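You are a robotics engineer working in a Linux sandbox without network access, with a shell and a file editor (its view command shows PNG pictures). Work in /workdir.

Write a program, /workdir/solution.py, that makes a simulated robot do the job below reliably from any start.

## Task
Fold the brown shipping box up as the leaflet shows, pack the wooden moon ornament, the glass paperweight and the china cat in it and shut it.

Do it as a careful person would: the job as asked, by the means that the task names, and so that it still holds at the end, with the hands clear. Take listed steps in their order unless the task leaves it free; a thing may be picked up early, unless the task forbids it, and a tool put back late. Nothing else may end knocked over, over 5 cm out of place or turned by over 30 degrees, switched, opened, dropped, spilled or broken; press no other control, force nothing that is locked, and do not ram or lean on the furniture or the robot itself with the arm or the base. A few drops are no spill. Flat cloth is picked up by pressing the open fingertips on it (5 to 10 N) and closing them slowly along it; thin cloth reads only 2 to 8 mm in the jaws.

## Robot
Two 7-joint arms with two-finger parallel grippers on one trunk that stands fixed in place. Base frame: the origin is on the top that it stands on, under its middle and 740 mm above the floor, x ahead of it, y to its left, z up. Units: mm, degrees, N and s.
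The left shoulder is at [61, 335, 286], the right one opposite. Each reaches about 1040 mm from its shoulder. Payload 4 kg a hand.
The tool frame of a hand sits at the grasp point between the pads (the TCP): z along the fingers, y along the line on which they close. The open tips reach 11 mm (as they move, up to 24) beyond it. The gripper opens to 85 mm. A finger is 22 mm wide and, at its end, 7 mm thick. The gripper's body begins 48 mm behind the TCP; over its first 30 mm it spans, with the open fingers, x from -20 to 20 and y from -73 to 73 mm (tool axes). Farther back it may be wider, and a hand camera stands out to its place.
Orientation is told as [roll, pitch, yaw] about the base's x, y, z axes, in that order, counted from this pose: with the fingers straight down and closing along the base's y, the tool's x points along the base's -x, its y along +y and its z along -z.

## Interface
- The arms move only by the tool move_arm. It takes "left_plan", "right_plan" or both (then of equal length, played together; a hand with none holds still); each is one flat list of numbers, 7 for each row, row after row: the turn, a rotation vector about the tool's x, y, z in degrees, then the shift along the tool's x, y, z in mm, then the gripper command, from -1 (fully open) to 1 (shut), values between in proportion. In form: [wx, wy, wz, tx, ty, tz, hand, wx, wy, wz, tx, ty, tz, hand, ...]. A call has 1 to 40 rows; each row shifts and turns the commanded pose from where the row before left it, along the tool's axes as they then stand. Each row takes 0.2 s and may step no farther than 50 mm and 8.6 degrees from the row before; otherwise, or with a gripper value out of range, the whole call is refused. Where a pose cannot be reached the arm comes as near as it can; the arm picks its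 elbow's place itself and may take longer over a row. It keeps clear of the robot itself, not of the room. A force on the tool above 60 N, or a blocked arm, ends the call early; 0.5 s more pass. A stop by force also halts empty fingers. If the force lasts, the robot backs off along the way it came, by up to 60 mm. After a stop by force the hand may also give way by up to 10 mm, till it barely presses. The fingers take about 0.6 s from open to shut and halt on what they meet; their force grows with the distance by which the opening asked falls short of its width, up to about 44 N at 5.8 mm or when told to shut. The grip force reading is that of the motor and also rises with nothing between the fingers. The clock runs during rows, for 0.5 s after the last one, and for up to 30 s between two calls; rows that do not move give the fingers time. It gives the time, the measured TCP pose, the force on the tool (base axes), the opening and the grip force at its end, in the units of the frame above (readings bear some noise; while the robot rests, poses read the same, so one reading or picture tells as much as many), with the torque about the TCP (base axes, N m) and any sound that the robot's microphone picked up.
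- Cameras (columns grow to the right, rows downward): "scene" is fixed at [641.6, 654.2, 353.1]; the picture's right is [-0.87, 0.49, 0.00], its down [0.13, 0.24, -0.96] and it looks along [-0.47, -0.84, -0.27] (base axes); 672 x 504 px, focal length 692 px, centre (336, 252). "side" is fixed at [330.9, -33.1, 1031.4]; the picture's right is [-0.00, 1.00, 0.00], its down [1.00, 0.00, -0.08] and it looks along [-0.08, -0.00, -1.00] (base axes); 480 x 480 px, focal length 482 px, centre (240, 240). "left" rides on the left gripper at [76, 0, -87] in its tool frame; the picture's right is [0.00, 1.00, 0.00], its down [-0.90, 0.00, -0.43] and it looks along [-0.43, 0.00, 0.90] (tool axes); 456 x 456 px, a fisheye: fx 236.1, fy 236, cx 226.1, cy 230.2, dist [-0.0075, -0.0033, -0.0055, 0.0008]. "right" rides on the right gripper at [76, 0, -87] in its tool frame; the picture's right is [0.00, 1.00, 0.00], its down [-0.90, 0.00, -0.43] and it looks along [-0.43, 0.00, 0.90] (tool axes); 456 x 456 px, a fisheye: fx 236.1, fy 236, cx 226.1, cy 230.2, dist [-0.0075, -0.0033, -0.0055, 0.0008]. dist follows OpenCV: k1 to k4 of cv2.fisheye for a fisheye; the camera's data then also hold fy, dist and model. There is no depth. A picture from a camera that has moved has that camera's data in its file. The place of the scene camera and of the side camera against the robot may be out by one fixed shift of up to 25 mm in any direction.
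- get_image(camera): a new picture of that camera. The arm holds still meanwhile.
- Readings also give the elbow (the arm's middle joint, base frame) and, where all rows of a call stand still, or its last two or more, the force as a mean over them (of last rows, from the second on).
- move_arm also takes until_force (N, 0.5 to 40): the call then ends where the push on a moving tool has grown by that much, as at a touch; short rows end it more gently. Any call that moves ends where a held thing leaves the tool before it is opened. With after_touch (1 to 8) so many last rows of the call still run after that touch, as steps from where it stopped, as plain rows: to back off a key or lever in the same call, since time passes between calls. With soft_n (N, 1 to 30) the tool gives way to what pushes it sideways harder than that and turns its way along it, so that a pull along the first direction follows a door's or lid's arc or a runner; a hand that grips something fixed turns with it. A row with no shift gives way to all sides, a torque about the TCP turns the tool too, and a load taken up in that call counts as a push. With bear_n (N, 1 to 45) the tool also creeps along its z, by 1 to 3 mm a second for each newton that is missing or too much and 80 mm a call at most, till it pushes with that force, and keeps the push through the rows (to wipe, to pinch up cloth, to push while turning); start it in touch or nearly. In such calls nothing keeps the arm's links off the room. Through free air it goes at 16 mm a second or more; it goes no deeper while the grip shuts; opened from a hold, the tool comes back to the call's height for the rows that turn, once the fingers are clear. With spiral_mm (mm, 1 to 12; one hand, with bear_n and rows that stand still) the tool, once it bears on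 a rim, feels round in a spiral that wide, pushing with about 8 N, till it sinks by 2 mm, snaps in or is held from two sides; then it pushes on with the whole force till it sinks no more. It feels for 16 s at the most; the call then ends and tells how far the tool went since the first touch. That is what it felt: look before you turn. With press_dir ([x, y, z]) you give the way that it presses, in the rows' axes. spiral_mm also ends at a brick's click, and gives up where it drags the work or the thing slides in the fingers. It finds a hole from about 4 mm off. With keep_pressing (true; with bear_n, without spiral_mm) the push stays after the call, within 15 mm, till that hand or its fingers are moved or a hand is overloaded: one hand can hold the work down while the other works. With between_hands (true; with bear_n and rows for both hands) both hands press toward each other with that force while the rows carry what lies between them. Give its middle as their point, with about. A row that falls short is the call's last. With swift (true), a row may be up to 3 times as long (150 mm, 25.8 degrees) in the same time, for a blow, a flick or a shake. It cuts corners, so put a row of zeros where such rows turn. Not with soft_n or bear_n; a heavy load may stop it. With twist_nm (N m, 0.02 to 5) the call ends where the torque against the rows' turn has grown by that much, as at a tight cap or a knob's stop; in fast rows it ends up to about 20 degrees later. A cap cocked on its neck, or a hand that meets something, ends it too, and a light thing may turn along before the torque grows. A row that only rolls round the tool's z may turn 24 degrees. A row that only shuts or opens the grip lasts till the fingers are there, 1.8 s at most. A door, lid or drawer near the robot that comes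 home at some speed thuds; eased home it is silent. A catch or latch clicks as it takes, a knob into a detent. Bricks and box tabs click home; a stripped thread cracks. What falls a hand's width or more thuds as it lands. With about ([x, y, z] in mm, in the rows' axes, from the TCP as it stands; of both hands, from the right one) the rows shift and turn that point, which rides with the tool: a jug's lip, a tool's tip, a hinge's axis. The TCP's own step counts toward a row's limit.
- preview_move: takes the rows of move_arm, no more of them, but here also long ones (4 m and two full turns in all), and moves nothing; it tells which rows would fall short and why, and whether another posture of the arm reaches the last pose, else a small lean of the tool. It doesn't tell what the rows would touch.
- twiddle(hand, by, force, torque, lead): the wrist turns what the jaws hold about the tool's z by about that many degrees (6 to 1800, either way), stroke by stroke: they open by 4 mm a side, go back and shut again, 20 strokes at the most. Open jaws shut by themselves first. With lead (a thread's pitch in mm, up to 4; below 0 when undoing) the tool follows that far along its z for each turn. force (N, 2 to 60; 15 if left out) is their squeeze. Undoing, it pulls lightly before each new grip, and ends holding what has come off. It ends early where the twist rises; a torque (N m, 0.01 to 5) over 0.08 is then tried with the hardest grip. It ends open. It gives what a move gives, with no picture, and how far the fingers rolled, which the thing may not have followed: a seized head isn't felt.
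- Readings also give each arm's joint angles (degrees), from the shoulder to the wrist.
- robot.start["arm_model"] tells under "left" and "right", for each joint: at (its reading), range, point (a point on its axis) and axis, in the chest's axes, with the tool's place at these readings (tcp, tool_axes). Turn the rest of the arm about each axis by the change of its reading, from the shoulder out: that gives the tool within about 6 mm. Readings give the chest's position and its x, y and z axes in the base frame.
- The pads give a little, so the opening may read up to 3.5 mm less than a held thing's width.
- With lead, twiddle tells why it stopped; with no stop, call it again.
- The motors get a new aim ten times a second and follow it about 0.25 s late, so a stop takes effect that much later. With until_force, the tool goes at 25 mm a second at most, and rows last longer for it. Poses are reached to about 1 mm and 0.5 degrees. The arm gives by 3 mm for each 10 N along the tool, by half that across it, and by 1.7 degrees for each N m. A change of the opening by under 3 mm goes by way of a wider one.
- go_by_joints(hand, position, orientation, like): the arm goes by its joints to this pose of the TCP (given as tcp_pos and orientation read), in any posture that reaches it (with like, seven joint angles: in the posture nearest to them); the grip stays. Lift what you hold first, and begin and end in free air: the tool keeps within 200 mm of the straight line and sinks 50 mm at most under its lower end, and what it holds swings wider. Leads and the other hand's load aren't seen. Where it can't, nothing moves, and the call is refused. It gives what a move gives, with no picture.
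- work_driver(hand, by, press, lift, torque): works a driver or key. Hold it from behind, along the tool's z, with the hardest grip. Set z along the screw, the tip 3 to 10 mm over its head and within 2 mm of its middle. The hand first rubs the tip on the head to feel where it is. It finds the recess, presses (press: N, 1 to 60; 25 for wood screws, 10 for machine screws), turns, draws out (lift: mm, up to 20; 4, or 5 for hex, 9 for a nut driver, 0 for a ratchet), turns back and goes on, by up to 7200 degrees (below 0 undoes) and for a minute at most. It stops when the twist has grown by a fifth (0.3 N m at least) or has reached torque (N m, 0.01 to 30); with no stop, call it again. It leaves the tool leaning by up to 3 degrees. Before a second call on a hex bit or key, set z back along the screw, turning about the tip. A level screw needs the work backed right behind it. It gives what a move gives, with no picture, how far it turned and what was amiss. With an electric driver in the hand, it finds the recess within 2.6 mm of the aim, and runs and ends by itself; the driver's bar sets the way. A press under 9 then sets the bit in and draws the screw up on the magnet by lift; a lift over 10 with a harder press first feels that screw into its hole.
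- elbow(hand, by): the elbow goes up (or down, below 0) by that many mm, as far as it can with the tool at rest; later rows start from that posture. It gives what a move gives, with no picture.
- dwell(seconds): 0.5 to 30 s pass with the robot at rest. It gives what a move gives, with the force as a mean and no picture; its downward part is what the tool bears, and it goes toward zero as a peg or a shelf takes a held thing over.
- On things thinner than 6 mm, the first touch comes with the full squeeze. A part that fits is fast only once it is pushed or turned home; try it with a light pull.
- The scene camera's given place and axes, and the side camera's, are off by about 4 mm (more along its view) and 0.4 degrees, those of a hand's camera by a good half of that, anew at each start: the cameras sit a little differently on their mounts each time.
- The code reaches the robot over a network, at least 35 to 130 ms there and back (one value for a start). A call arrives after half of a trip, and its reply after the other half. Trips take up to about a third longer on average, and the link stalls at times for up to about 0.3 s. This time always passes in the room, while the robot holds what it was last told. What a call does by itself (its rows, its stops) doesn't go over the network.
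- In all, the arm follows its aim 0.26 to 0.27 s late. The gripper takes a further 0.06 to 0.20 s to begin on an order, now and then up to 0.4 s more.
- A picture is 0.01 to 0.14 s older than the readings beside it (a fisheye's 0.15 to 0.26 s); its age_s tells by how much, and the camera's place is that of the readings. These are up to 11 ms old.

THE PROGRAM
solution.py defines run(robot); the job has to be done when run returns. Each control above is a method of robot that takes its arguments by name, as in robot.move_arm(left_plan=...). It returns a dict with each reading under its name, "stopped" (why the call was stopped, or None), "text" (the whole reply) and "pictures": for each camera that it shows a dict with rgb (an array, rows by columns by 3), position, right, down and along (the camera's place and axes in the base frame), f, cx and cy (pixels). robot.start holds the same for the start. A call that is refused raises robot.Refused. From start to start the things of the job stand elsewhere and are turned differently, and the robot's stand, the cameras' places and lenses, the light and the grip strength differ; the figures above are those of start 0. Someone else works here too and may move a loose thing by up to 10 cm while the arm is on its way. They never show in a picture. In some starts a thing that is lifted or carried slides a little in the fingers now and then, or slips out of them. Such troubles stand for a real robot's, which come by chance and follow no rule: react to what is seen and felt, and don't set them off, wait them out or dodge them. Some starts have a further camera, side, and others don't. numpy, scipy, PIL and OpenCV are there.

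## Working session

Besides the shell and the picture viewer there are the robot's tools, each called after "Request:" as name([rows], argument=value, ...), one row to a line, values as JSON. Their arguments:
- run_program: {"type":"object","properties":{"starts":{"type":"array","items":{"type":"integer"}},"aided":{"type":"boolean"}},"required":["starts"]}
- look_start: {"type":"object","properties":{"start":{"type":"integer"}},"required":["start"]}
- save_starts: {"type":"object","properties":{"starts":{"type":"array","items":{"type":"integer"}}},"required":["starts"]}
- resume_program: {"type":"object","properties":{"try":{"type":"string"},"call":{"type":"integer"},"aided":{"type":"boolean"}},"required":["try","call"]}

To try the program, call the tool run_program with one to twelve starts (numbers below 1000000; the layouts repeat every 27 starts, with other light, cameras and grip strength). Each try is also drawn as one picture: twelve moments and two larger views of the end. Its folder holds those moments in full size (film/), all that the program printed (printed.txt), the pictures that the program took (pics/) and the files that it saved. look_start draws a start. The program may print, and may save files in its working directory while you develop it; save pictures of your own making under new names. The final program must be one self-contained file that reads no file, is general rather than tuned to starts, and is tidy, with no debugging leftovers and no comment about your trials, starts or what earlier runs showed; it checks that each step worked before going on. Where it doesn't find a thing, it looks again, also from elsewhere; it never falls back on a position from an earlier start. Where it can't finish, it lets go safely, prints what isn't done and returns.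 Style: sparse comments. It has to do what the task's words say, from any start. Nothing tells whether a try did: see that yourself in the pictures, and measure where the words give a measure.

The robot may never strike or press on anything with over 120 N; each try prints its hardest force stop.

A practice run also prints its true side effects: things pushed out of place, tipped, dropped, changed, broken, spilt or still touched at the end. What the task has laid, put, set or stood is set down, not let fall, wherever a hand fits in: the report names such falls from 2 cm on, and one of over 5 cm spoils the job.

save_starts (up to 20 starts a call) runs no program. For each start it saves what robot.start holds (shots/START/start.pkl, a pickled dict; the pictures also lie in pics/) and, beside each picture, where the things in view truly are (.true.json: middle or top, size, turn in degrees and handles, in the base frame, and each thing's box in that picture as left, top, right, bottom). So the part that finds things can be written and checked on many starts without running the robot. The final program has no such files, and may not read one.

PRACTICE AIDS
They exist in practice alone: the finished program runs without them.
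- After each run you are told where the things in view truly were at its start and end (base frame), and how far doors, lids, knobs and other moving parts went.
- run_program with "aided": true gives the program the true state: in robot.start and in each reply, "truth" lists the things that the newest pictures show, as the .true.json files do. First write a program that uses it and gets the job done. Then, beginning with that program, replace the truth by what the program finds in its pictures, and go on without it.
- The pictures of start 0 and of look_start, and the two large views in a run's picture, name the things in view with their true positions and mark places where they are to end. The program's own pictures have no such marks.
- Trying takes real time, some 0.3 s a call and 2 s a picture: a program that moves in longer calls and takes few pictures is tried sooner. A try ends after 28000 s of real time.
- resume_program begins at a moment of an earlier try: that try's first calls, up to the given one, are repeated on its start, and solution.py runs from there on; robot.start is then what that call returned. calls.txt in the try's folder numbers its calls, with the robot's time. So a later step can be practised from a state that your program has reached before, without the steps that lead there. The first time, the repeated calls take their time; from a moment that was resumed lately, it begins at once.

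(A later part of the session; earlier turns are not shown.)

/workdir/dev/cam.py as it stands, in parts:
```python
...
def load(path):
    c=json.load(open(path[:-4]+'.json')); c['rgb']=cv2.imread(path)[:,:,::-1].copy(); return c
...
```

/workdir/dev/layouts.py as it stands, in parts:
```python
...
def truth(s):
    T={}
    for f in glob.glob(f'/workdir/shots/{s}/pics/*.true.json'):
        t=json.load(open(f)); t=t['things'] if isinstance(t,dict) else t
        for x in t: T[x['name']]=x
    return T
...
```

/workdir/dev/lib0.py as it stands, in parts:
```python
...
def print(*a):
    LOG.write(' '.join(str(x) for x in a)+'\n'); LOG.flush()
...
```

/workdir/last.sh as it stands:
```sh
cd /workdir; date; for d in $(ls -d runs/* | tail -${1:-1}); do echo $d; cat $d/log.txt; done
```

View /workdir/m1.png

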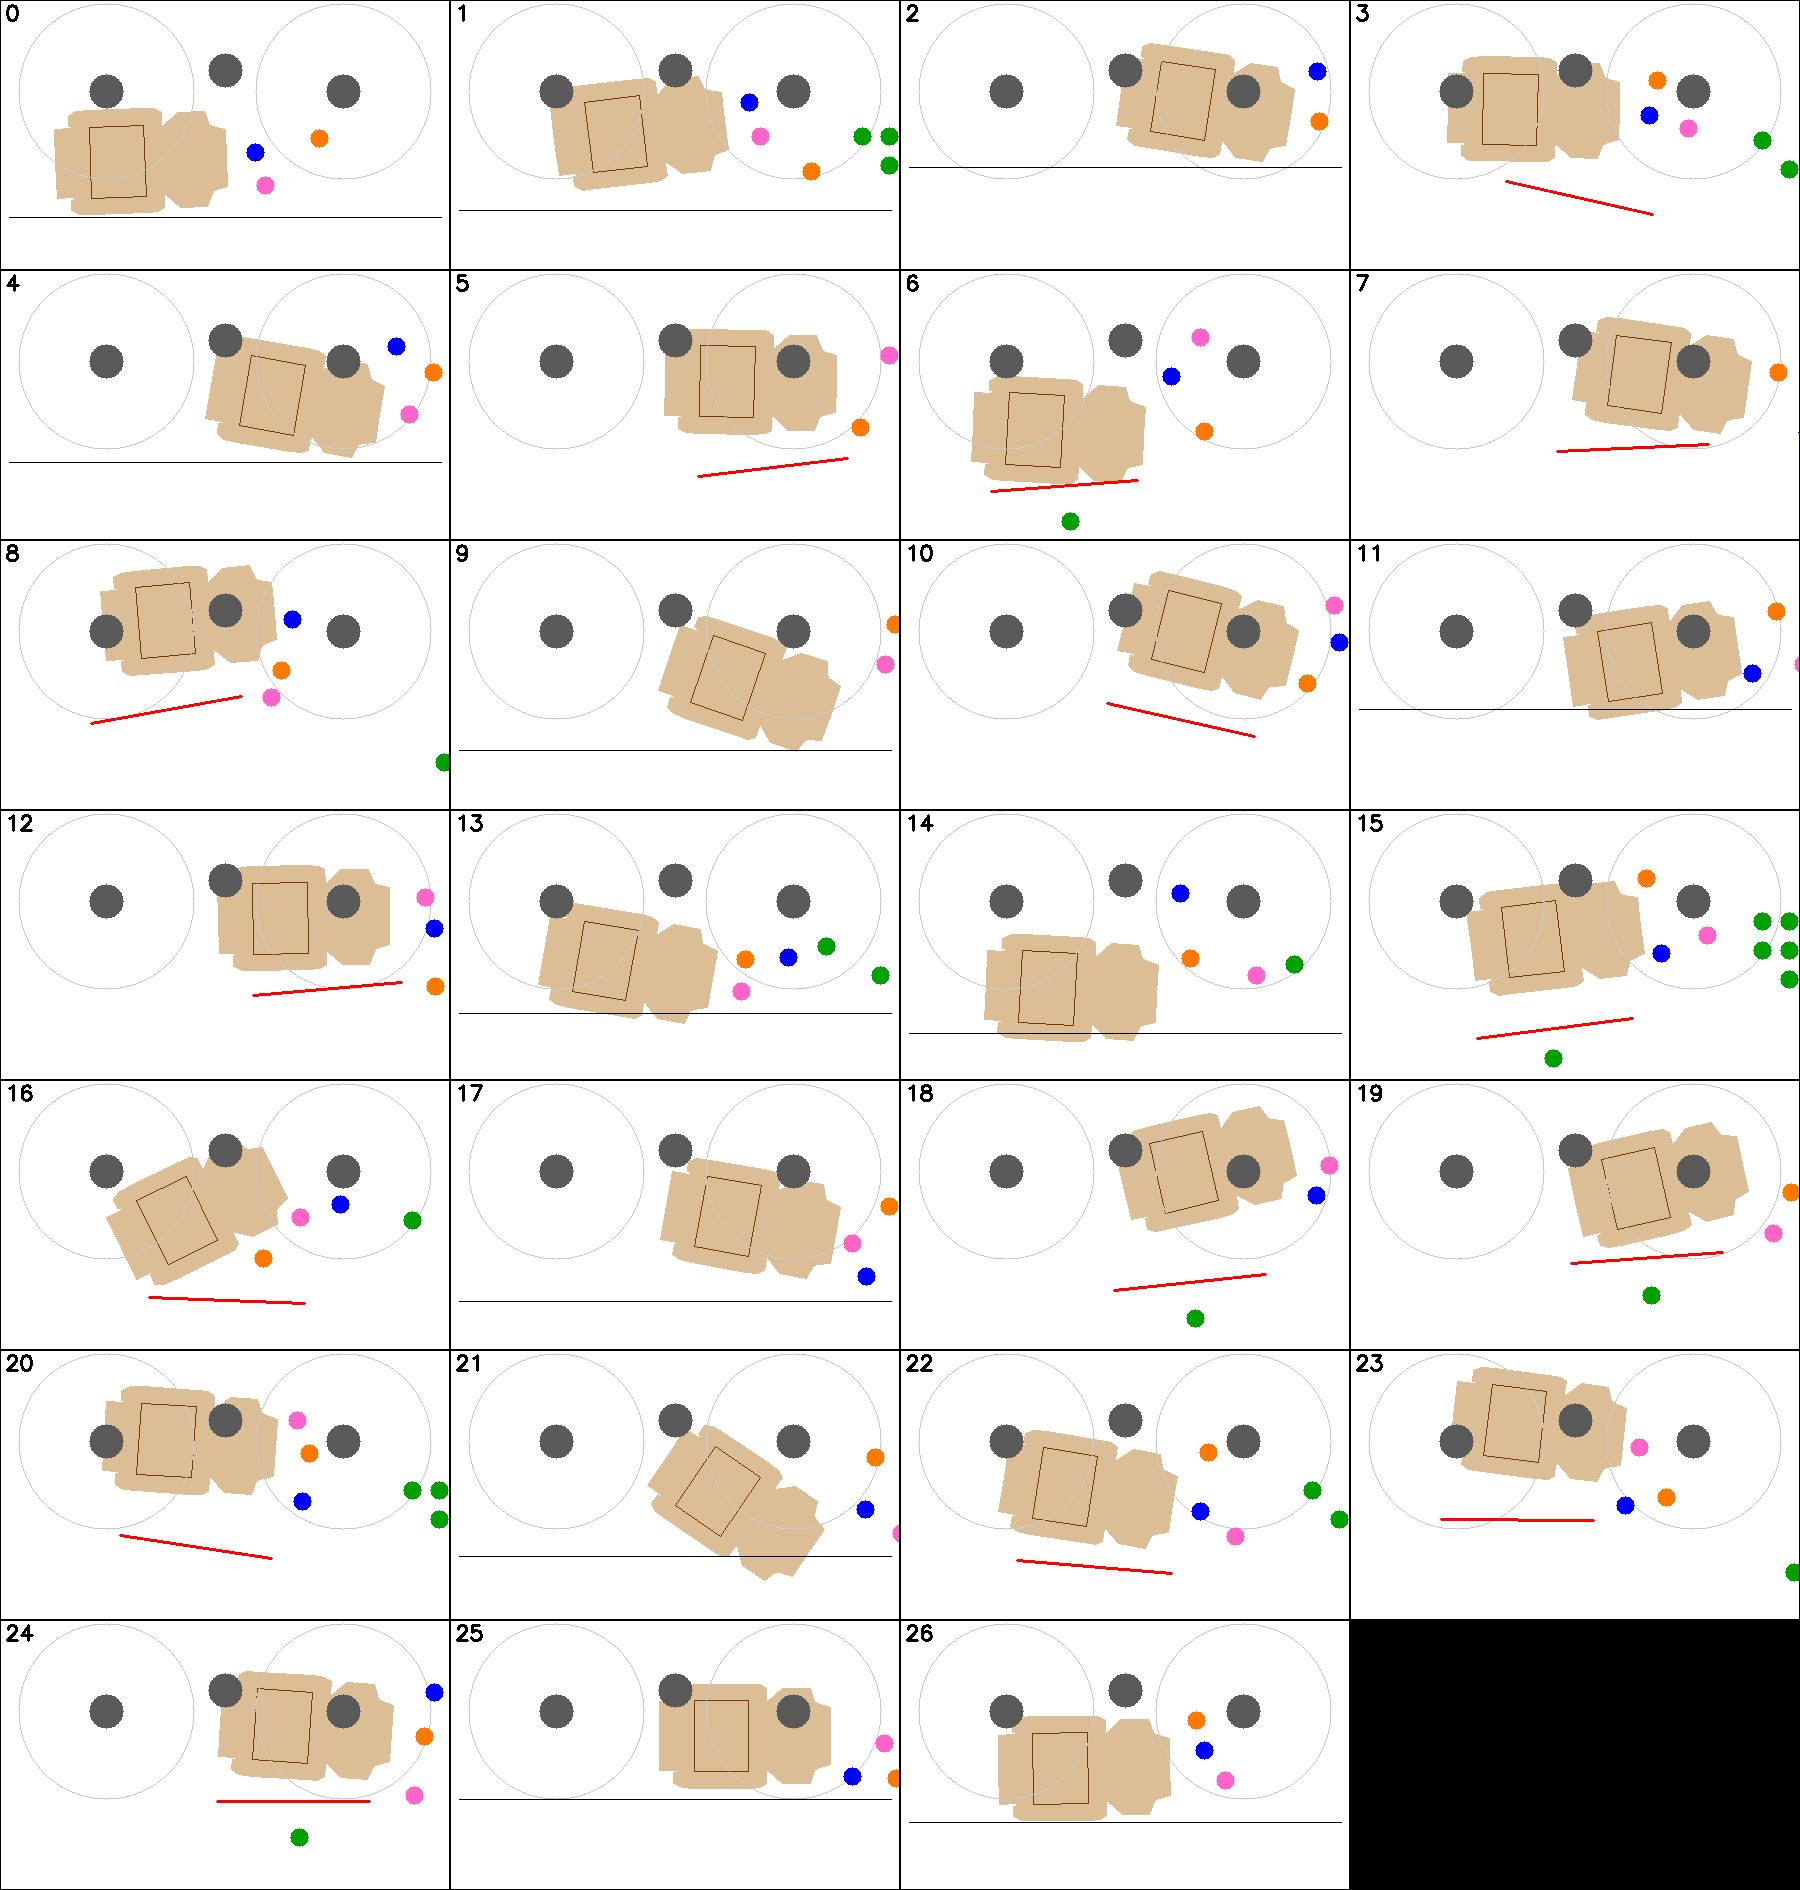

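```bash
cd /workdir; python3 -c "
import pickle,numpy as np
for i in list(range(27))+[27,28,44-27]:
    s=pickle.load(open(f'shots/{i}/start.pkl','rb'))
    f=lambda v:' '.join('%4d'%round(x) for x in v)
    print('%2d'%i,' | '.join(f(s[h+'_tcp_pos'])+' y%4d '%s[h+'_orientation'][2]+f(s[h+'_joint angles']) for h in ('left','right')))
"; cat runs/017_start17/calls.txt | head -20
```

```text
 0  439  136  339 y   0    9   18  -25   81    7   83  146 |  419 -189  329 y   0  -16   16  -49   89   12   80  146
 1  483  362  236 y   0   27   23   44   97  -17   67 -158 |  374  -43  316 y   0   35   17  -10   85    3   78  135
 2  484  500  301 y   0    5   24   41   83  -15   80 -144 |  372   58  334 y   0   52   26    1   68   -1   86  129
 3  372   58  252 y   0   32   18  -12   96    4   66  135 |  462 -437  311 y   0   28   22   62   90  -19   80 -144
 4  411  568  341 y   0  -15   16   26   83   -7   83 -139 |  375   31  314 y   0   49   24    0   75    0   81  131
 5  539  -72  285 y   0   35   49  -16   37   12   95  135 |  439 -611  248 y   0  -23   25   20   86   -9   70 -135
 6  484  351  234 y   0   41   30   66   98  -29   72 -147 |  521 -153  242 y   0   -4   34  -43   80   24   74  140
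 7  536  -87  269 y   0   42   49    4   38   -3   93  140 |  207 -782  237 y   0  -56   27   24   87  -12   69  -98
 8  478  257  337 y   0  -28   25  -58   81   21   85  150 |  499 -216  246 y   0  -17   31  -51   88   25   72  143
 9   65  801  272 y   0  -81   24   13   83   -6   74  -86 |  374   39  248 y   0   49   27   -1   83    1   70  130
10  543   -7  329 y   0   41   41   18   43  -12   97  151 |   64 -801  283 y   0  -85   23    7   82   -3   75  -88
11   65  801  280 y   0  -81   24   14   82   -6   75  -85 |  371   66  338 y   0   52   27    1   66    0   87  129
12  543   -9  306 y   0   36   41    4   47   -3   92  146 |   65 -801  276 y   0  -81   24   13   82   -5   74  -86
13  508  368  238 y   0   23   26   41   92  -18   69 -158 |  372  -53  309 y   0   35   16   -8   88    2   76  136
14  483  249  241 y   0  -18   26  -41   93   18   68  152 |  499 -216  241 y   0  -17   31  -50   89   25   71  143
15  537  -83  299 y   0   37   51  -16   30   12  100  135 |  439 -638  295 y   0  -25   26   23   77  -10   79 -132
16  453   80  310 y   0   19   23  -20   78    8   80  141 |  477 -261  258 y   0  -27   27  -54   93   23   72  149
17  423  532  338 y   0   -1   16   39   85  -10   82 -140 |  376    1  304 y   0   44   21   -3   81    1   78  133
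18  543   -2  302 y   0   26   42  -23   48   15   92  138 |   62 -676  311 y   0  -85    6    5  100    0   75  -90
19  373  -50  324 y   0   52   25    3   71   -1   84  130 |  446 -519  288 y   0    2   20   39   90  -13   75 -141
20  376   -3  235 y   0   45   24   -2   90    1   66  133 |  496 -548  281 y   0   -2   29   41   79  -18   79 -137
21  377  488  316 y   0  -10    6   18   98   -2   76 -151 |  375   24  251 y   0   46   25   -4   85    2   70  130
22  538   78  327 y   0   15   35  -28   58   16   91  142 |  488 -393  323 y   0   37   28   73   85  -27   86 -144
23  446  112  310 y   0    8   22  -32   82   12   79  140 |  480 -256  321 y   0  -34   34  -75   83   32   88  140
24  543  -17  282 y   0   32   42   -8   49    6   89  141 |  433 -507  257 y   0    5   19   42   97  -14   69 -140
25  208  782  241 y   0  -58   26   22   86  -10   69  -99 |  375   29  291 y   0   50   24    1   79   -1   77  132
26  514  264  258 y   0  -30   39  -68   85   36   80  140 |  446 -112  302 y   0    7   22  -33   83   12   78  139
27  445  114  277 y   0    6   24  -34   87   14   74  138 |  472 -269  258 y   0  -29   27  -55   94   23   72  150
28  454  363  290 y   0   42   20   65   96  -19   76 -154 |  369  -72  331 y   0   29   14  -14   87    3   80  137
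17  423  532  338 y   0   -1   16   39   85  -10   82 -140 |  376    1  304 y   0   44   21   -3   81    1   78  133
1 1.5 s move_arm
2 3.8 s move_arm
3 5.2 s move_arm
4 6.7 s move_arm
5 8.3 s move_arm
6 13.9 s move_arm
7 14.9 s move_arm
8 17.1 s move_arm
9 21.1 s move_arm
10 22.5 s move_arm
11 23.3 s move_arm
12 24.9 s move_arm
13 26.5 s move_arm
14 28.7 s move_arm
15 29.9 s move_arm
16 31.3 s move_arm
17 33.3 s move_arm
18 37.3 s move_arm
19 39.1 s move_arm
20 40.1 s move_arm
```

```bash
cd /workdir/dev; cat > lib1.py <<'EOF'
import numpy as np, cv2
from scipy.spatial.transform import Rotation as Rot
np.set_printoptions(precision=1, suppress=True, linewidth=200)
UP = np.array([0., 0., 1.])
TIP = np.array([0., 0., 23.8])
OPEN_TIP = np.array([0., 0., 10.5])
def vec(*a): return np.array(a, float)
def unit(v):
    v = np.array(v, float); return v / np.linalg.norm(v)
def sind(a): return np.sin(np.radians(a))
def cosd(a): return np.cos(np.radians(a))
def wrap(a): return (a + 180) % 360 - 180
def bearing(v): return np.degrees(np.arctan2(v[1], v[0]))
def turn(axis, deg): return Rot.from_rotvec(unit(axis) * np.radians(deg)).as_matrix()
def angle_between(A, B): return np.degrees(Rot.from_matrix(A.T @ B).magnitude())
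def down(yaw, lean=(0, 0)):
    R = np.array([[cosd(yaw), sind(yaw), 0], [sind(yaw), -cosd(yaw), 0], [0, 0, -1.]])
    return Rot.from_rotvec([-lean[1], lean[0], 0], degrees=True).as_matrix() @ R
def yaw_lean(R):
    b = -R[:, 2]; n = np.hypot(b[0], b[1])
    lean = b[:2] / max(n, 1e-9) * np.degrees(np.arctan2(n, b[2]))
    return bearing(Rot.from_rotvec([lean[1], -lean[0], 0], degrees=True).apply(R[:, 0])), lean
def still(n): return n
class Arm:
    def __init__(s, bot, name):
        s.bot, s.name = bot, name
        s.sign = 1 if name == 'left' else -1
        s.shoulder = vec(60, 330 * s.sign, 286)
        s.sync(); s.grip = 1 - 2 * min(85, s.gap) / 85
    def read(s, k): return np.array(s.bot.last[f'{s.name}_{k}'], float)
    @property
    def pose(s): return s.read('tcp_pos'), Rot.from_euler('xyz', s.read('orientation'), degrees=True).as_matrix() @ np.diag([-1., 1, -1])
    @property
    def gap(s): return float(s.read('finger_gap'))
    @property
    def force(s): return s.read('mean force' if s.name + '_mean force' in s.bot.last else 'contact_force')
    def sync(s): s.p, s.R = s.pose
    def at(s, off=TIP):
        p, R = s.pose; return p + R @ off
    def aim(s, off=TIP): return s.p + s.R @ off
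    def way(s, pts, off=TIP, step=40, spin=8):
        """pts: (point, R or None, grip or None)"""
        out = []; a, A, g = s.aim(off), s.R, s.grip
        for w in pts:
            w = w if isinstance(w, tuple) else (w,)
            b = np.array(w[0], float); B = w[1] if len(w) > 1 and w[1] is not None else A
            h = w[2] if len(w) > 2 else g
            r = Rot.from_matrix(A.T @ B).as_rotvec(); d = np.linalg.norm(r)
            n = max(1, int(np.ceil(max(np.linalg.norm(b - a) / step, (np.linalg.norm(b - a) + d * np.linalg.norm(off)) / 48, np.degrees(d) / spin) - 1e-6)))
            for k in range(1, n + 1):
                R = A @ Rot.from_rotvec(r * k / n).as_matrix()
                out.append((a + (b - a) * k / n - R @ off, R, h))
            a, A, g = b, B, h
        return out
    def go(s, *pts, off=TIP, step=40, spin=8, rest=0, **kw):
        w = s.way(pts, off, step, spin); return s.bot.play({s: w + w[-1:] * rest}, **kw)
    def route(s, p, R, g, height, off=TIP):
        a = s.aim(); b = p + R @ (TIP - off); (y0, l0), (y1, l1) = yaw_lean(s.R), yaw_lean(R)
        top = lambda q, M: vec(q[0], q[1], max(q[2], height))
        A, B = top(a, s.R), top(b, R)
        wa, wb = A - s.R[:, 2] * 333 - s.shoulder, B - R[:, 2] * 333 - s.shoulder
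        h0, h1 = bearing(wa), bearing(wb); r0, r1 = np.hypot(*wa[:2]), np.hypot(*wb[:2])
        t0, t1 = h0 + wrap(y0 - h0), h1 + wrap(y1 - h1)
        n = int(np.ceil(max(abs(t1 - t0) / 8, np.linalg.norm(l1 - l0) / 8, np.linalg.norm(B - A) / 45, 1)))
        pts = [(A, s.R)] if A[2] > a[2] + 1 else []
        for k in np.arange(1, n + 1) / n:
            M = down(t0 + (t1 - t0) * k, l0 + (l1 - l0) * k); q = A + (B - A) * k
            w = (q - M[:, 2] * 333 - s.shoulder)[:2]; r = np.linalg.norm(w)
            q = q + np.r_[w / r * max(0, min(r0, r1, 300) - r), 0]
            pts.append((q, M, g))
        return s.way(pts + [(b, R, g)], step=48, spin=8.5)
    def travel(s, p, R, g=1, height=160, off=TIP): return s.bot.play({s: s.route(np.array(p, float), R, g, height, off)})
    def touch(s, d, dist, f=3, step=3):
        r = s.go(s.aim() + unit(d) * dist, step=step, until_force=f); return bool(r['stopped'])
    def press(s, f, d=-UP, rows=4):
        return s.bot.play({s: [(s.p, s.R, s.grip)] * rows}, bear_n=f, keep_pressing=True, press_dir=[float(x) for x in s.R.T @ d])
    def hold(s, p, R, f=25, g=1, off=TIP, height=160):
        s.travel(p + UP * 7, R, g, height, off); s.touch(-UP, 15); s.press(f)
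    def lift(s, dz=90, g=None):
        s.sync(); s.go((s.aim() + UP * dz, None, s.grip if g is None else g))
class Bot:
    def __init__(s, robot):
        s.r = robot; s.truth = {}; s.calls = 0
        s.take(robot.start); s.calls = 0
        s.left, s.right = Arm(s, 'left'), Arm(s, 'right')
    def take(s, r):
        s.calls += 1
        if 'left_tcp_pos' in r: s.last = r
        t = r.get('truth')
        if t:
            for x in (t['things'] if isinstance(t, dict) else t): s.truth[x['name']] = x
        return r
    def pic(s, c): return s.take(s.r.get_image(camera=c))['pictures'][c]
    def play(s, paths, **kw):
        n = max(map(len, paths.values()))
        paths = {a: p + p[-1:] * (n - len(p)) for a, p in paths.items()}
        for i in range(0, n, 40):
            plans = {}
            for a, path in paths.items():
                rows = []
                for p, R, g in path[i:i + 40]:
                    rows += [*Rot.from_matrix(a.R.T @ R).as_rotvec(degrees=True), *(a.R.T @ (p - a.p)), g]
                    a.p, a.R, a.grip = p, R, g
                plans[a.name + '_plan'] = [float(x) for x in rows]
            r = s.take(s.r.move_arm(**plans, **kw))
            if r['stopped']:
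                if 'changed by as much' not in r['stopped']: print('STOP', s.calls, r['stopped'][:200])
                for a in paths: a.sync()
                break
            for a in paths:
                e, t = np.linalg.norm(a.pose[0] - a.p), angle_between(a.pose[1], a.R)
                if np.linalg.norm(a.force) < 2.5 and 'bear_n' not in kw and (e > 2.5 or t > 1.2):
                    print('RESYNC', s.calls, a.name, round(e, 1), round(t, 1), a.read('joint angles'), [l for l in r['text'].split('\n') if 'short' in l][:1])
                    a.sync()
            snd = [l for l in r['text'].split('\n') if 'sound' in l or 'click' in l or 'heard' in l]
            if snd: print('SOUND', snd)
        return r
B = 'brown shipping box'
LOG = open('log.txt', 'a')
def print(*a):
    LOG.write(' '.join(str(x) for x in a) + '\n'); LOG.flush()
SHORT = {'right side':'RS','left side':'LS','right front ear':'RFE','left front ear':'LFE','right back ear':'RBE','left back ear':'LBE','front wall':'FW','wall top':'WT','inner wall':'IW','back wall':'BW','lid':'LID','lid flap':'FL','right lid wing':'RW','left lid wing':'LW'}
def hinges(b):
    H = {SHORT[n[19:]]: t['now'] for n, t in b.truth.items() if n.startswith(B) and 'now' in t}
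    return ' '.join(f'{k}={H[k]:.0f}' for k in SHORT.values() if k in H and abs(H[k]) > .7)
def ang(b, k): return b.truth[B + ' ' + [n for n in SHORT if SHORT[n] == k][0]]['now']
class Frame:
    def __init__(s, x, y, yaw): s.c, s.yaw, s.F = vec(x, y, 0), yaw, turn(UP, yaw)
    def __call__(s, *p): return s.c + s.F @ vec(*p)
    def dir(s, *p): return s.F @ vec(*p)
    def local(s, p): return s.F.T @ (p - s.c)
    def down(s, yaw, lean=(0, 0)): return s.F @ down(yaw, lean)
def frame(b):
    t = b.truth[B]; return Frame(t['centre'][0], t['centre'][1], t['yaw'])
def tell(b, tag='', *arms, off=TIP, W=None):
    t = b.truth[B]; W = W or frame(b)
    print(f"#{b.calls} {b.last['time_s']:.0f}s", tag, 'box', [round(x) for x in t['centre']], t['yaw'], t['tilt'] or '', hinges(b), *[f'| {a.name[0]} {W.local(a.at(off))} F{W.F.T @ a.force}' for a in arms])
def drag(b, a, goal, f=10, gain=1.2):
    W = frame(b); G = Frame(*goal); R = W.down(0)
    a.travel(W(0, 30, 10), R, -1, 200, OPEN_TIP); a.touch(-UP, 15); a.press(f)
    p = a.aim(OPEN_TIP); q = G(*W.local(p))
    a.go((p + (q - p) * gain, turn(UP, wrap(G.yaw - W.yaw) * 1.5) @ R), off=OPEN_TIP, step=6, spin=1.5, bear_n=f)
    tell(b, 'dragged', a); a.lift(30)
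EOF
cat > e7.py <<'EOF'
def squeeze(b, over):
    W = frame(b); off = vec(-11, 0, 23.8); arms = {1: b.right, -1: b.left}; z0 = {}
    R = lambda s, lean: W.down(0 if s > 0 else 180, (-s * lean, 0))
    for s, a in arms.items():
        a.travel(W(s * 151, 0, 6), R(s, 10), 1, 200, off); a.touch(-UP, 15); z0[s] = a.at(off)[2] + .3
    print(z0, b.left.read('joint angles'), b.right.read('joint angles'))
    def mv(P, tag):
        b.play({a: (lambda w: w + w[-1:] * 2)(a.way([(W(s * x, 0, z0[s] + z), R(s, l)) for x, z, l in P], off)) for s, a in arms.items()})
        tell(b, f'{tag} {vec(*P[-1])}', b.right, b.left, off=off, W=W)
    mv([(151, 0, 10), (148, 0, 10), (145, 0, 10), (143, 0, 10), (141, 0, 10)], 'in')
    mv([(139, 0, 10)], 'in')
    arc = lambda t, d: (99 + 45.5 * cosd(t) - d, 45.5 * sind(t), 10)
    mv([arc(t, 5.5) for t in (2, 4, 6, 8, 10)], 'arc')
    mv([arc(t, 5.5) for t in (14, 18, 22)], 'arc')
    mv([arc(t, d) for t, d in ((26, 5), (30, 4), (35, 3), (40, 2))], 'arc')
    mv([(x, 29, l) for x, l in ((128, 8), (122, 6), (116, 4), (110, 2), (105, 0), (100, 0))], 'up')
    for o in over:
        x = 99 + 1.5 / sind(o) + 27.5 * cosd(o) / sind(o) - 1
        mv([(x + (102 - x) * k / 3, 29, 0) for k in (2, 1, 0)], f'over {o}')
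        mv([(x + 9 * k, 29, 0) for k in (1, 2, 3, 4)], 'rel')
    b.take(b.r.dwell(seconds=5)); tell(b)
    b.pic('scene')
    for a in arms.values(): a.lift(100)
def run(robot):
    b = Bot(robot); tell(b)
    for i in range(3):
        W = frame(b)
        if np.linalg.norm(W.c - [255, -60, 0]) < 10 and abs(W.yaw) < 3: break
        drag(b, b.right, (255, -60, 0))
    b.right.lift(150); tell(b)
    squeeze(b, (100, 110, 115, 120))
EOF
cat lib1.py e7.py > ../solution.py
```

```text
(no output)
```

Request:
run_program(starts=[17], aided=true)

```text
start 17: the program ran to its end; ended at 84 s after 35 calls; force stops 0; side effects: none; picture: runs/018_start17/film.png
truly, at the start (base frame, mm): brown shipping box middle [184.0, 147.0, 2.0], turned -10.0 degrees; wooden moon ornament middle [158.0, 597.0, 14.0], turned -8.0 degrees; brown shipping box inside top [184.0, 149.0, 3.0], turned -10.0 degrees; glass paperweight middle [352.0, 532.0, 16.0], turned -74.0 degrees; china cat middle [261.0, 494.0, 14.0], turned 14.0 degrees; brown shipping box right front ear middle [286.0, 26.0, 2.0], turned to -0.0 degrees (shut 90.0, open 0.0); brown shipping box right side middle [304.0, 127.0, 2.0], turned to 0.0 degrees (shut 90.0, open 0.0); brown shipping box front wall middle [167.0, 50.0, 2.0], turned to -0.0 degrees (shut 90.0, open 0.0); brown shipping box wall top middle [163.0, 24.0, 2.0], turned to -0.0 degrees (shut 90.0, open 0.0); brown shipping box inner wall middle [158.0, -1.0, 2.0], turned to 0.0 degrees (shut 90.0, open 0.0); brown shipping box right back ear middle [321.0, 224.0, 2.0], turned to 0.0 degrees (shut 90.0, open 0.0); brown shipping box lid flap middle [232.0, 426.0, 2.0], turned to 0.0 degrees (shut 90.0, open 0.0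); brown shipping box right lid wing middle [328.0, 322.0, 2.0], turned to 0.0 degrees (shut 90.0, open 0.0); brown shipping box back wall middle [201.0, 245.0, 2.0], turned to -0.0 degrees (shut 90.0, open 0.0); model tree middle [235.0, 770.0, 22.0], turned 90.0 degrees; brown shipping box lid middle [217.0, 338.0, 2.0], turned to 0.0 degrees (shut 90.0, open 0.0)
truly, at the end (base frame, mm): brown shipping box middle [257.0, -51.0, 2.0], turned 0.0 degrees; wooden moon ornament middle [158.0, 597.0, 14.0], turned -8.0 degrees; brown shipping box inside top [257.0, -49.0, 3.0], turned 0.0 degrees; glass paperweight middle [352.0, 532.0, 16.0], turned -74.0 degrees; china cat middle [261.0, 494.0, 14.0], turned 14.0 degrees; brown shipping box right side middle [378.0, -50.0, 4.0], turned to 7.4 degrees (shut 90.0, open 0.0); brown shipping box left side middle [136.0, -51.0, 7.0], turned to 13.6 degrees (shut 90.0, open 0.0); brown shipping box left back ear middle [136.0, 48.0, 7.0], turned to 0.2 degrees (shut 90.0, open 0.0); brown shipping box right back ear middle [378.0, 48.0, 5.0], turned to 0.3 degrees (shut 90.0, open 0.0); brown shipping box right front ear middle [379.0, -152.0, 4.0], turned to -0.0 degrees (shut 90.0, open 0.0); brown shipping box left front ear middle [136.0, -153.0, 7.0], turned to -0.1 degrees (shut 90.0, open 0.0); brown shipping box front wall middle [257.0, -150.0, 2.0], turned to 0.5 degrees (shut 90.0, open 0.0); brown shipping box back wall middle [257.0, 49.0, 2.0], turned to 0.0 degrees (shut 90.0, open 0.0); brown shipping box wall top middle [257.0, -176.0, 2.0], turned to -0.0 degrees (shut 90.0, open 0.0); brown shipping box inner wall middle [257.0, -201.0, 2.0], turned to -0.0 degrees (shut 90.0, open 0.0); brown shipping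 box left lid wing middle [145.0, 145.0, 2.0], turned to 0.6 degrees (shut 90.0, open 0.0)
truly, parts that move: brown shipping box right front ear turns from 90 (shut) to 0 (open) degrees: -0 at the start, -0 to -0 on the way, -0 at the end; brown shipping box right side turns from 90 (shut) to 0 (open) degrees: 0 at the start, 0 to 10.6 on the way, 7.4 at the end; brown shipping box front wall turns from 90 (shut) to 0 (open) degrees: -0 at the start, -0 to 0.5 on the way, 0.5 at the end; brown shipping box wall top turns from 90 (shut) to 0 (open) degrees: -0 at the start, -0 to -0 on the way, -0 at the end; brown shipping box inner wall turns from 90 (shut) to 0 (open) degrees: 0 at the start, 0 to 0 on the way, -0 at the end; brown shipping box right back ear turns from 90 (shut) to 0 (open) degrees: 0 at the start, 0 to 0.3 on the way, 0.3 at the end; brown shipping box lid flap turns from 90 (shut) to 0 (open) degrees: 0 at the start, 0 to 0 on the way, 0 at the end; brown shipping box right lid wing turns from 90 (shut) to 0 (open) degrees: 0 at the start, 0 to 0.2 on the way, 0.2 at the end
```

```bash
cd /workdir; sh last.sh
```

```text
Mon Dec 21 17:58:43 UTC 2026
runs/018_start17
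#0 0s  box [184, 147, 2] -10.0  
RESYNC 1 right 3.7 0.1 [ 90.7  50.7  26.1  90.8 -28.7  45.4 -62.5] []
#5 19s dragged box [249, -24, 2] -3.0   | r [ 21.2 -42.4 -10.9] F[-1.5  2.3 11. ]
STOP 6 stopped in row 1 (right hand): the held thing left the tool; the commanded pose is now the measured one
#10 28s dragged box [256, -51, 2] 0.0   | r [  0.6  18.2 -11.1] F[0.4 2.9 9. ]
STOP 11 stopped in row 1 (right hand): the held thing left the tool; the commanded pose is now the measured one
#12 31s  box [256, -51, 2] 0.0  
RESYNC 13 right 2.9 0.1 [ 54.6  39.6  16.7 113.7 -10.7  20.8 -32.4] []
{1: np.float64(0.4514455239732122), -1: np.float64(0.2632136441276877)} [108.   46.2  46.8 118.4 -59.9  49.4 159. ] [ 54.2  40.   16.3 114.  -10.8  19.9 -32.2]
#18 54s in [141.   0.  10.] box [256, -51, 2] 0.0   | r [143.7   0.9   1. ] F[ 4.7 -0.5 -0.1] | l [-144.7   -0.5    0.1] F[-5.  -0.4  0.7]
#19 55s in [139.   0.  10.] box [256, -51, 2] 0.0   | r [143.8   0.8   1. ] F[7.2 0.  0.1] | l [-144.5   -0.5    0.1] F[-7.5  0.5  0.7]
#20 57s arc [138.3   7.9  10. ] box [255, -51, 9] 0.0 1 RS=1 LS=1 BW=-1 | r [143.4   1.5   8.3] F[ 8.8 -0.1 -0.6] | l [-145.    -0.5    7.2] F[-9.   0.2 -0.7]
#21 58s arc [135.7  17.   10. ] box [255, -51, 17] 0.0 1 RS=3 LS=3 BW=-1 | r [143.2   0.7  19. ] F[12.2  0.3  0.2] | l [-145.    -0.6   16.7] F[-12.1  -0.4  -0.5]
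#22 60s arc [131.9  29.2  10. ] box [255, -51, 23] 0.0 2 RS=11 LS=11 BW=-1 | r [142.5   1.8  31.5] F[16.3  0.1  0.4] | l [-143.9    0.    29.1] F[-16.7   0.   -0.4]
#23 62s up [100.  29.   0.] box [257, -51, 2] 0.0  RS=7 LS=14 | r [100.    1.1  28.8] F[-0.  -0.2 -0.1] | l [-100.3   -0.6   28.9] F[ 0.1  0.1 -0.4]
#24 64s over 100 [94.7 29.   0. ] box [257, -51, 2] 0.0  RS=7 LS=14 | r [94.2  0.2 29.3] F[ 0.  -0.1 -0.1] | l [-95.9  -1.4  29. ] F[0.4 0.1 0.1]
#25 66s rel [130.7  29.    0. ] box [257, -51, 2] 0.0  RS=7 LS=14 | r [129.6   0.8  28.6] F[0.4 0.  0.2] | l [-131.7   -0.1   29.8] F[-0.1  0.  -0.1]
#26 67s over 110 [89.6 29.   0. ] box [257, -51, 2] 0.0  RS=7 LS=14 | r [89.8  0.2 28.7] F[ 0.1  0.  -0.2] | l [-89.7  -1.3  28.7] F[-0.2  0.2  0.2]
#27 69s rel [125.6  29.    0. ] box [257, -51, 2] 0.0  RS=7 LS=14 | r [125.9  -0.3  28.3] F[0.  0.3 0. ] | l [-127.    -0.8   29.5] F[-0.2 -0.2  0.2]
#28 71s over 115 [86.8 29.   0. ] box [257, -51, 2] 0.0  RS=7 LS=14 | r [87.2 -0.5 29.1] F[ 0.3  0.1 -0.1] | l [-87.6   0.2  29.2] F[ 0.  -0.2 -0.1]
#29 72s rel [122.8  29.    0. ] box [257, -51, 2] 0.0  RS=7 LS=14 | r [122.   -0.4  28.8] F[ 0.2  0.1 -0.2] | l [-123.2   -0.8   30.2] F[-0.4  0.   0.2]
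#30 74s over 120 [83.9 29.   0. ] box [257, -51, 2] 0.0  RS=7 LS=14 | r [84.5 -0.7 29.7] F[-0.1  0.3  0.3] | l [-84.9  -0.7  28.8] F[0.1 0.1 0.4]
#31 76s rel [119.9  29.    0. ] box [257, -51, 2] 0.0  RS=7 LS=14 | r [119.6  -0.1  29.5] F[ 0.1 -0.2 -0.1] | l [-121.2   -0.2   29.3] F[-0.2 -0.2 -0.1]
#32 82s  box [257, -51, 2] 0.0  RS=7 LS=14
RESYNC 35 left 2.5 0.1 [124.   32.   63.5 113.  -35.   56.8 136.7] []
```

```bash
cd /workdir/dev; python3 - <<'EOF'
s=open('e7.py').read()
a=s.index("    mv([(151, 0, 10)"); b=s.index("    for o in over")
s=s[:a]+'''    mv([(x, 0, 10) for x in (148, 145, 141, 137, 133, 129, 126)], 'in')
    arc = lambda t, d: (99 + 45.5 * cosd(t) - d, 45.5 * sind(t), 10)
    mv([arc(t, 18.5) for t in (2, 4, 6, 8, 10)], 'arc')
    mv([arc(t, 18) for t in (14, 18, 22)], 'arc')
    mv([arc(t, d) for t, d in ((26, 16), (30, 14), (35, 12), (40, 10))], 'arc')
    mv([(x, 29, l) for x, l in ((120, 8), (115, 6), (110, 4), (105, 2), (100, 0), (96, 0))], 'up')
'''+s[b:]
s=s.replace("/ sind(o) - 1\n","/ sind(o) - 6\n").replace("x + 9 * k","x + 11 * k")
open('e7.py','w').write(s)
EOF
cat lib1.py e7.py > ../solution.py
```

```text
(no output)
```

Request:
resume_program(try="018_start17", call=12, aided=true)

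```text
start 17: the program ran to its end; ended at 84 s after 23 calls; force stops 0; side effects: none; picture: runs/019_start17/film.png
truly, at the start (base frame, mm): brown shipping box middle [184.0, 147.0, 2.0], turned -10.0 degrees; wooden moon ornament middle [158.0, 597.0, 14.0], turned -8.0 degrees; brown shipping box inside top [184.0, 149.0, 3.0], turned -10.0 degrees; glass paperweight middle [352.0, 532.0, 16.0], turned -74.0 degrees; china cat middle [261.0, 494.0, 14.0], turned 14.0 degrees; brown shipping box right front ear middle [286.0, 26.0, 2.0], turned to -0.0 degrees (shut 90.0, open 0.0); brown shipping box right side middle [304.0, 127.0, 2.0], turned to 0.0 degrees (shut 90.0, open 0.0); brown shipping box front wall middle [167.0, 50.0, 2.0], turned to -0.0 degrees (shut 90.0, open 0.0); brown shipping box wall top middle [163.0, 24.0, 2.0], turned to -0.0 degrees (shut 90.0, open 0.0); brown shipping box inner wall middle [158.0, -1.0, 2.0], turned to 0.0 degrees (shut 90.0, open 0.0); brown shipping box right back ear middle [321.0, 224.0, 2.0], turned to 0.0 degrees (shut 90.0, open 0.0); brown shipping box lid flap middle [232.0, 426.0, 2.0], turned to 0.0 degrees (shut 90.0, open 0.0); brown shipping box right lid wing middle [328.0, 322.0, 2.0], turned to 0.0 degrees (shut 90.0, open 0.0); brown shipping box back wall middle [201.0, 245.0, 2.0], turned to -0.0 degrees (shut 90.0, open 0.0); model tree middle [235.0, 770.0, 22.0], turned 90.0 degrees; brown shipping box lid middle [217.0, 338.0, 2.0], turned to 0.0 degrees (shut 90.0, open 0.0)
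truly, at the end (base frame, mm): brown shipping box middle [333.0, -53.0, 2.0], turned -1.0 degrees; wooden moon ornament middle [158.0, 597.0, 14.0], turned -8.0 degrees; brown shipping box inside top [333.0, -51.0, 3.0], turned -1.0 degrees; glass paperweight middle [352.0, 532.0, 16.0], turned -74.0 degrees; china cat middle [261.0, 494.0, 14.0], turned 14.0 degrees; brown shipping box right side middle [435.0, -54.0, 24.0], turned to 82.5 degrees (shut 90.0, open 0.0); brown shipping box right front ear middle [433.0, -156.0, 24.0], turned to -0.7 degrees (shut 90.0, open 0.0); brown shipping box right back ear middle [436.0, 44.0, 24.0], turned to -0.7 degrees (shut 90.0, open 0.0); brown shipping box left side middle [212.0, -51.0, 9.0], turned to 20.2 degrees (shut 90.0, open 0.0); brown shipping box front wall middle [331.0, -152.0, 2.0], turned to 0.1 degrees (shut 90.0, open 0.0); brown shipping box back wall middle [334.0, 47.0, 2.0], turned to -0.0 degrees (shut 90.0, open 0.0); brown shipping box left back ear middle [214.0, 48.0, 9.0], turned to 0.3 degrees (shut 90.0, open 0.0); brown shipping box left front ear middle [211.0, -152.0, 9.0], turned to 0.0 degrees (shut 90.0, open 0.0); brown shipping box wall top middle [331.0, -178.0, 2.0], turned to 0.1 degrees (shut 90.0, open 0.0); brown shipping box inner wall middle [330.0, -203.0, 2.0], turned to 0.0 degrees (shut 90.0, open 0.0); brown shipping box lid middle [336.0, 141.0, 2.0], turned to 0.0 degrees (shut 90.0, open 0.0)
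truly, parts that move: brown shipping box right front ear turns from 90 (shut) to 0 (open) degrees: -0 at the start, -7.9 to 0.2 on the way, -0.7 at the end; brown shipping box right side turns from 90 (shut) to 0 (open) degrees: 0 at the start, 0 to 140.1 on the way, 82.5 at the end; brown shipping box front wall turns from 90 (shut) to 0 (open) degrees: -0 at the start, -0 to 0.4 on the way, 0.1 at the end; brown shipping box wall top turns from 90 (shut) to 0 (open) degrees: -0 at the start, -0 to 0.1 on the way, 0.1 at the end; brown shipping box inner wall turns from 90 (shut) to 0 (open) degrees: 0 at the start, 0 to 0 on the way, 0 at the end; brown shipping box right back ear turns from 90 (shut) to 0 (open) degrees: 0 at the start, -8.2 to 0.3 on the way, -0.7 at the end; brown shipping box lid flap turns from 90 (shut) to 0 (open) degrees: 0 at the start, 0 to 0 on the way, 0 at the end; brown shipping box right lid wing turns from 90 (shut) to 0 (open) degrees: 0 at the start, 0 to 0.1 on the way, 0.1 at the end
```

```bash
cd /workdir; sh last.sh
```

```text
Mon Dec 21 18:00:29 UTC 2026
runs/019_start17
#0 30s  box [255, -52, 2] -1.0  
RESYNC 1 right 3.1 0.1 [ 72.4   5.8  18.4  94.4  -1.9  80.1 -52.3] []
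#1 32s  box [255, -52, 2] -1.0  
RESYNC 2 right 4.7 0.4 [ 54.5  39.8  16.8 113.8 -11.   20.9 -32.9] []
{1: np.float64(0.38690999169243695), -1: np.float64(0.4398260173088879)} [107.5  45.8  45.8 118.5 -59.2  48.8 159.7] [ 54.1  40.   16.4 114.2 -11.2  20.2 -32.7]
#7 55s in [126.   0.  10.] box [256, -51, 2] -1.0  RS=6 | r [144.6   0.3   4.9] F[24.2 -1.   1.1] | l [-143.3    1.     0.2] F[-24.3  -0.3   1.8]
#8 57s arc [125.3   7.9  10. ] box [256, -50, 2] 0.0  RS=17 LS=9 | r [142.6   1.   13.3] F[25.1 -0.9  2.7] | l [-142.5    1.     7.2] F[-24.9   0.6   1.6]
#9 59s arc [123.2  17.   10. ] box [256, -50, 2] 0.0  RS=31 LS=24 | r [138.7   1.   23. ] F[20.2  0.2  6.2] | l [-139.1    0.8   18.2] F[-22.5   0.3   4.6]
#10 60s arc [123.9  29.2  10. ] box [257, -51, 2] 0.0  RS=48 LS=42 | r [131.3   0.9  33.6] F[10.3  0.8  4.5] | l [-131.2   -0.2   30.2] F[-10.8   1.5   3.4]
#11 63s up [96. 29.  0.] box [286, -52, 2] 0.0  RS=137 LS=44 RFE=-3 RBE=-3 | r [100.1   0.6  30.5] F[ 5.9 -0.4  2.2] | l [-101.5   -0.4   29.5] F[-7.7 -0.2  2.6]
#12 64s over 100 [89.7 29.   0. ] box [299, -52, 2] 0.0  RS=138 LS=20 RFE=-5 RBE=-6 | r [90.6  0.4 32.2] F[-0.3  0.1  5.9] | l [-90.2  -0.3  29.1] F[-0.2  0.1 -0.5]
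#13 66s rel [133.7  29.    0. ] box [341, -55, 2] 1.0  RS=137 LS=20 RFE=-4 RBE=-5 | r [133.6  -1.1  32.7] F[-1.7  0.2  6.3] | l [-134.3   -1.4   28.9] F[-0.3 -0.2 -0.2]
#14 68s over 110 [84.6 29.   0. ] box [296, -52, 2] -1.0  RS=139 LS=20 RFE=-6 RBE=-7 | r [86.3 -0.  31.7] F[ 1.4 -0.2  5.9] | l [-84.4  -0.7  29.7] F[ 0.1 -0.1 -0.5]
#15 69s rel [128.6  29.    0. ] box [337, -54, 2] 0.0  RS=138 LS=20 RFE=-6 RBE=-6 | r [128.1  -1.   32. ] F[-2.2  0.8  6.8] | l [-128.1    0.3   29.3] F[-0.1  0.2  0. ]
#16 71s over 115 [81.8 29.   0. ] box [295, -51, 2] -2.0  RS=139 LS=20 RFE=-7 RBE=-7 | r [84.2 -0.8 31.6] F[1.6 0.1 4.9] | l [-81.5   0.4  29.3] F[ 0.3 -0.2 -0.1]
#17 73s rel [125.8  29.    0. ] box [335, -53, 2] -1.0  RS=138 LS=20 RFE=-6 RBE=-6 | r [125.1  -1.   32. ] F[-2.9 -0.6  7.7] | l [-125.6    0.4   28.5] F[-0.1  0.   0.1]
#18 74s over 120 [78.9 29.   0. ] box [293, -50, 2] -2.0  RS=140 LS=20 RFE=-8 RBE=-8 | r [81.2  0.2 31.3] F[ 1.9 -0.7  5.9] | l [-78.6  -0.6  29.4] F[-0.2 -0.4 -0. ]
#19 76s rel [122.9  29.    0. ] box [333, -52, 2] -1.0  RS=138 LS=20 RFE=-5 RBE=-6 | r [122.9  -0.4  32.9] F[-1.6  0.7  5.8] | l [-123.6    0.8   28.6] F[0.  0.6 0.1]
#20 82s  box [333, -52, 2] -1.0  RS=138 LS=20 RFE=-5 RBE=-5
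RESYNC 22 right 2.6 0.1 [ 50.5  26.2  15.1 103.9  -8.4  50.7 -32.6] []
```

```bash
cd /workdir/dev; cat > ops.py <<'EOF'
def stepper(b, a, W, off, other=None):
    def mv(pts, tag='', **kw):
        r = a.go(*pts, off=off, rest=2, **kw); tell(b, tag, a, *([other] if other else []), off=off, W=W); return r
    return mv
def side(b, s, work, hold, over=143):
    W = frame(b); off = vec(-11, 0, 23.8)
    R = lambda lean: W.down(0 if s > 0 else 180, (-s * lean, 0))
    hold.hold(W(-s * 60, 0, 3), W.down(180 if s > 0 else 0, (-s * 12, 0)), 40)
    work.travel(W(s * 151, 0, 6), R(8), 1, 160, off); work.touch(-UP, 15); z0 = work.at(off)[2] + .2
    mv = stepper(b, work, W, off)
    P = lambda x, z, l: (W(s * x, 0, z0 + z), R(l))
    mv([P(x, 0, 8) for x in (148, 145, 141, 137, 133, 130)], 'in')
    arc = lambda t, d: P(99 + 45.5 * cosd(t) - d, 45.5 * sind(t), 8)
    mv([arc(t, 14.5) for t in (2, 5, 8, 12)], 'arc')
    mv([arc(t, d) for t, d in ((16, 14), (21, 13), (26, 12), (32, 10), (40, 8))], 'arc')
    mv([P(x, 30, l) for x, l in ((121, 6), (116, 4), (110, 2), (104, 0), (97, 0))], 'up')
    end = (99 + 38 * cosd(over) + 1.5 * sind(over) - 3.5, 1.5 + 38 * sind(over) - 1.5 * cosd(over) - 2.5)
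    mv([P(90, 30, 0), P(82, 30, 0), P(74, 28, 0), P(*end, 0)], 'over')
    mv([P(76, 34, 0), P(90, 40, 0), P(105, 40, 0), P(120, 40, 0)], 'rel')
    work.lift(70); hold.lift(100); tell(b)
def ear(b, s, e, work, over=147, r=40):
    """e=-1 front, +1 back"""
    W = frame(b); R = W.down(-90 if e < 0 else 90); mv = stepper(b, work, W, TIP)
    def P(t, gap=0):
        n = 1.5 + 11 * abs(sind(t)) + 4.6 * abs(cosd(t)) + gap
        rr = r - (11 * cosd(t) * np.sign(sind(t)) - 4.6 * sind(t) * np.sign(cosd(t))) * 0
        return W(s * (99.5 - rr * sind(t) + n * cosd(t)), e * (73.4 + rr * cosd(t) + n * sind(t)), 9)
    work.travel(P(0, 16), R, 1, 80)
    mv([P(t, -1) for t in range(0, 91, 15)], 'ear90')
    mv([P(t, -1.5) for t in np.linspace(100, over, 5)], 'over')
    mv([P(t, 2) for t in np.linspace(over, 80, 5)], 'rel')
    work.lift(60); tell(b)
EOF
cat > e8.py <<'EOF'
def run(robot):
    b = Bot(robot); tell(b); L, R = b.left, b.right
    R.lift(100)
    W = frame(b); R.travel(W(130, -150, 160), W.down(0))
    side(b, 1, R, L)
    side(b, -1, L, R)
    b.pic('scene')
    W = frame(b); R.travel(W(0, -200, 160), W.down(-90))
    L.hold(W(0, 140, 3), W.down(90), 20)
    ear(b, 1, -1, R); ear(b, -1, -1, R)
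    L.lift(100); R.hold(W(0, -140, 3), W.down(-90), 20)
    ear(b, 1, 1, L); ear(b, -1, 1, L)
    R.lift(100); L.lift(80)
    b.pic('scene'); b.pic('left')
EOF
cat lib1.py ops.py e8.py > ../solution.py
```

```text
(no output)
```

Request:
resume_program(try="018_start17", call=12, aided=true)

```text
start 17: the program ran to its end; ended at 168 s after 64 calls; force stops 0; side effects: none; picture: runs/020_start17/film.png
truly, at the start (base frame, mm): brown shipping box middle [184.0, 147.0, 2.0], turned -10.0 degrees; wooden moon ornament middle [158.0, 597.0, 14.0], turned -8.0 degrees; brown shipping box inside top [184.0, 149.0, 3.0], turned -10.0 degrees; glass paperweight middle [352.0, 532.0, 16.0], turned -74.0 degrees; china cat middle [261.0, 494.0, 14.0], turned 14.0 degrees; brown shipping box right front ear middle [286.0, 26.0, 2.0], turned to -0.0 degrees (shut 90.0, open 0.0); brown shipping box right side middle [304.0, 127.0, 2.0], turned to 0.0 degrees (shut 90.0, open 0.0); brown shipping box front wall middle [167.0, 50.0, 2.0], turned to -0.0 degrees (shut 90.0, open 0.0); brown shipping box wall top middle [163.0, 24.0, 2.0], turned to -0.0 degrees (shut 90.0, open 0.0); brown shipping box inner wall middle [158.0, -1.0, 2.0], turned to 0.0 degrees (shut 90.0, open 0.0); brown shipping box right back ear middle [321.0, 224.0, 2.0], turned to 0.0 degrees (shut 90.0, open 0.0); brown shipping box lid flap middle [232.0, 426.0, 2.0], turned to 0.0 degrees (shut 90.0, open 0.0); brown shipping box right lid wing middle [328.0, 322.0, 2.0], turned to 0.0 degrees (shut 90.0, open 0.0); brown shipping box back wall middle [201.0, 245.0, 2.0], turned to -0.0 degrees (shut 90.0, open 0.0); model tree middle [235.0, 770.0, 22.0], turned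 90.0 degrees; brown shipping box lid middle [217.0, 338.0, 2.0], turned to 0.0 degrees (shut 90.0, open 0.0)
truly, at the end (base frame, mm): brown shipping box middle [201.0, 15.0, 2.0], turned -18.0 degrees; wooden moon ornament middle [158.0, 597.0, 14.0], turned -8.0 degrees; brown shipping box inside top [202.0, 17.0, 3.0], turned -18.0 degrees; glass paperweight middle [352.0, 532.0, 16.0], turned -74.0 degrees; china cat middle [261.0, 494.0, 14.0], turned 14.0 degrees; brown shipping box right front ear middle [280.0, -118.0, 15.0], turned to -0.6 degrees (shut 90.0, open 0.0); brown shipping box inner wall middle [154.0, -128.0, 2.0], turned to 0.0 degrees (shut 90.0, open 0.0); brown shipping box wall top middle [162.0, -104.0, 2.0], turned to 0.1 degrees (shut 90.0, open 0.0); brown shipping box left back ear middle [117.0, 147.0, 3.0], turned to 0.3 degrees (shut 90.0, open 0.0); brown shipping box front wall middle [170.0, -79.0, 2.0], turned to 0.1 degrees (shut 90.0, open 0.0); brown shipping box back wall middle [232.0, 109.0, 2.0], turned to 0.0 degrees (shut 90.0, open 0.0); brown shipping box left side middle [86.0, 53.0, 3.0], turned to 4.5 degrees (shut 90.0, open 0.0); brown shipping box right side middle [312.0, -21.0, 16.0], turned to 38.2 degrees (shut 90.0, open 0.0); brown shipping box left lid wing middle [157.0, 236.0, 2.0], turned to 0.5 degrees (shut 90.0, open 0.0); brown shipping box lid middle [262.0, 199.0, 2.0], turned to -0.0 degrees (shut 90.0, open 0.0); brown shipping box right back ear middle [343.0, 72.0, 15.0], turned to -1.5 degrees (shut 90.0, open 0.0)
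truly, parts that move: brown shipping box right front ear turns from 90 (shut) to 0 (open) degrees: -0 at the start, -7.6 to 0.2 on the way, -0.6 at the end; brown shipping box right side turns from 90 (shut) to 0 (open) degrees: 0 at the start, 0 to 138.6 on the way, 38.2 at the end; brown shipping box front wall turns from 90 (shut) to 0 (open) degrees: -0 at the start, -0 to 0.9 on the way, 0.1 at the end; brown shipping box wall top turns from 90 (shut) to 0 (open) degrees: -0 at the start, -0 to 0.1 on the way, 0.1 at the end; brown shipping box inner wall turns from 90 (shut) to 0 (open) degrees: 0 at the start, 0 to 0 on the way, 0 at the end; brown shipping box right back ear turns from 90 (shut) to 0 (open) degrees: 0 at the start, -7.6 to 0.3 on the way, -1.5 at the end; brown shipping box lid flap turns from 90 (shut) to 0 (open) degrees: 0 at the start, 0 to 0 on the way, 0 at the end; brown shipping box right lid wing turns from 90 (shut) to 0 (open) degrees: 0 at the start, 0 to 0.5 on the way, 0.5 at the end
```

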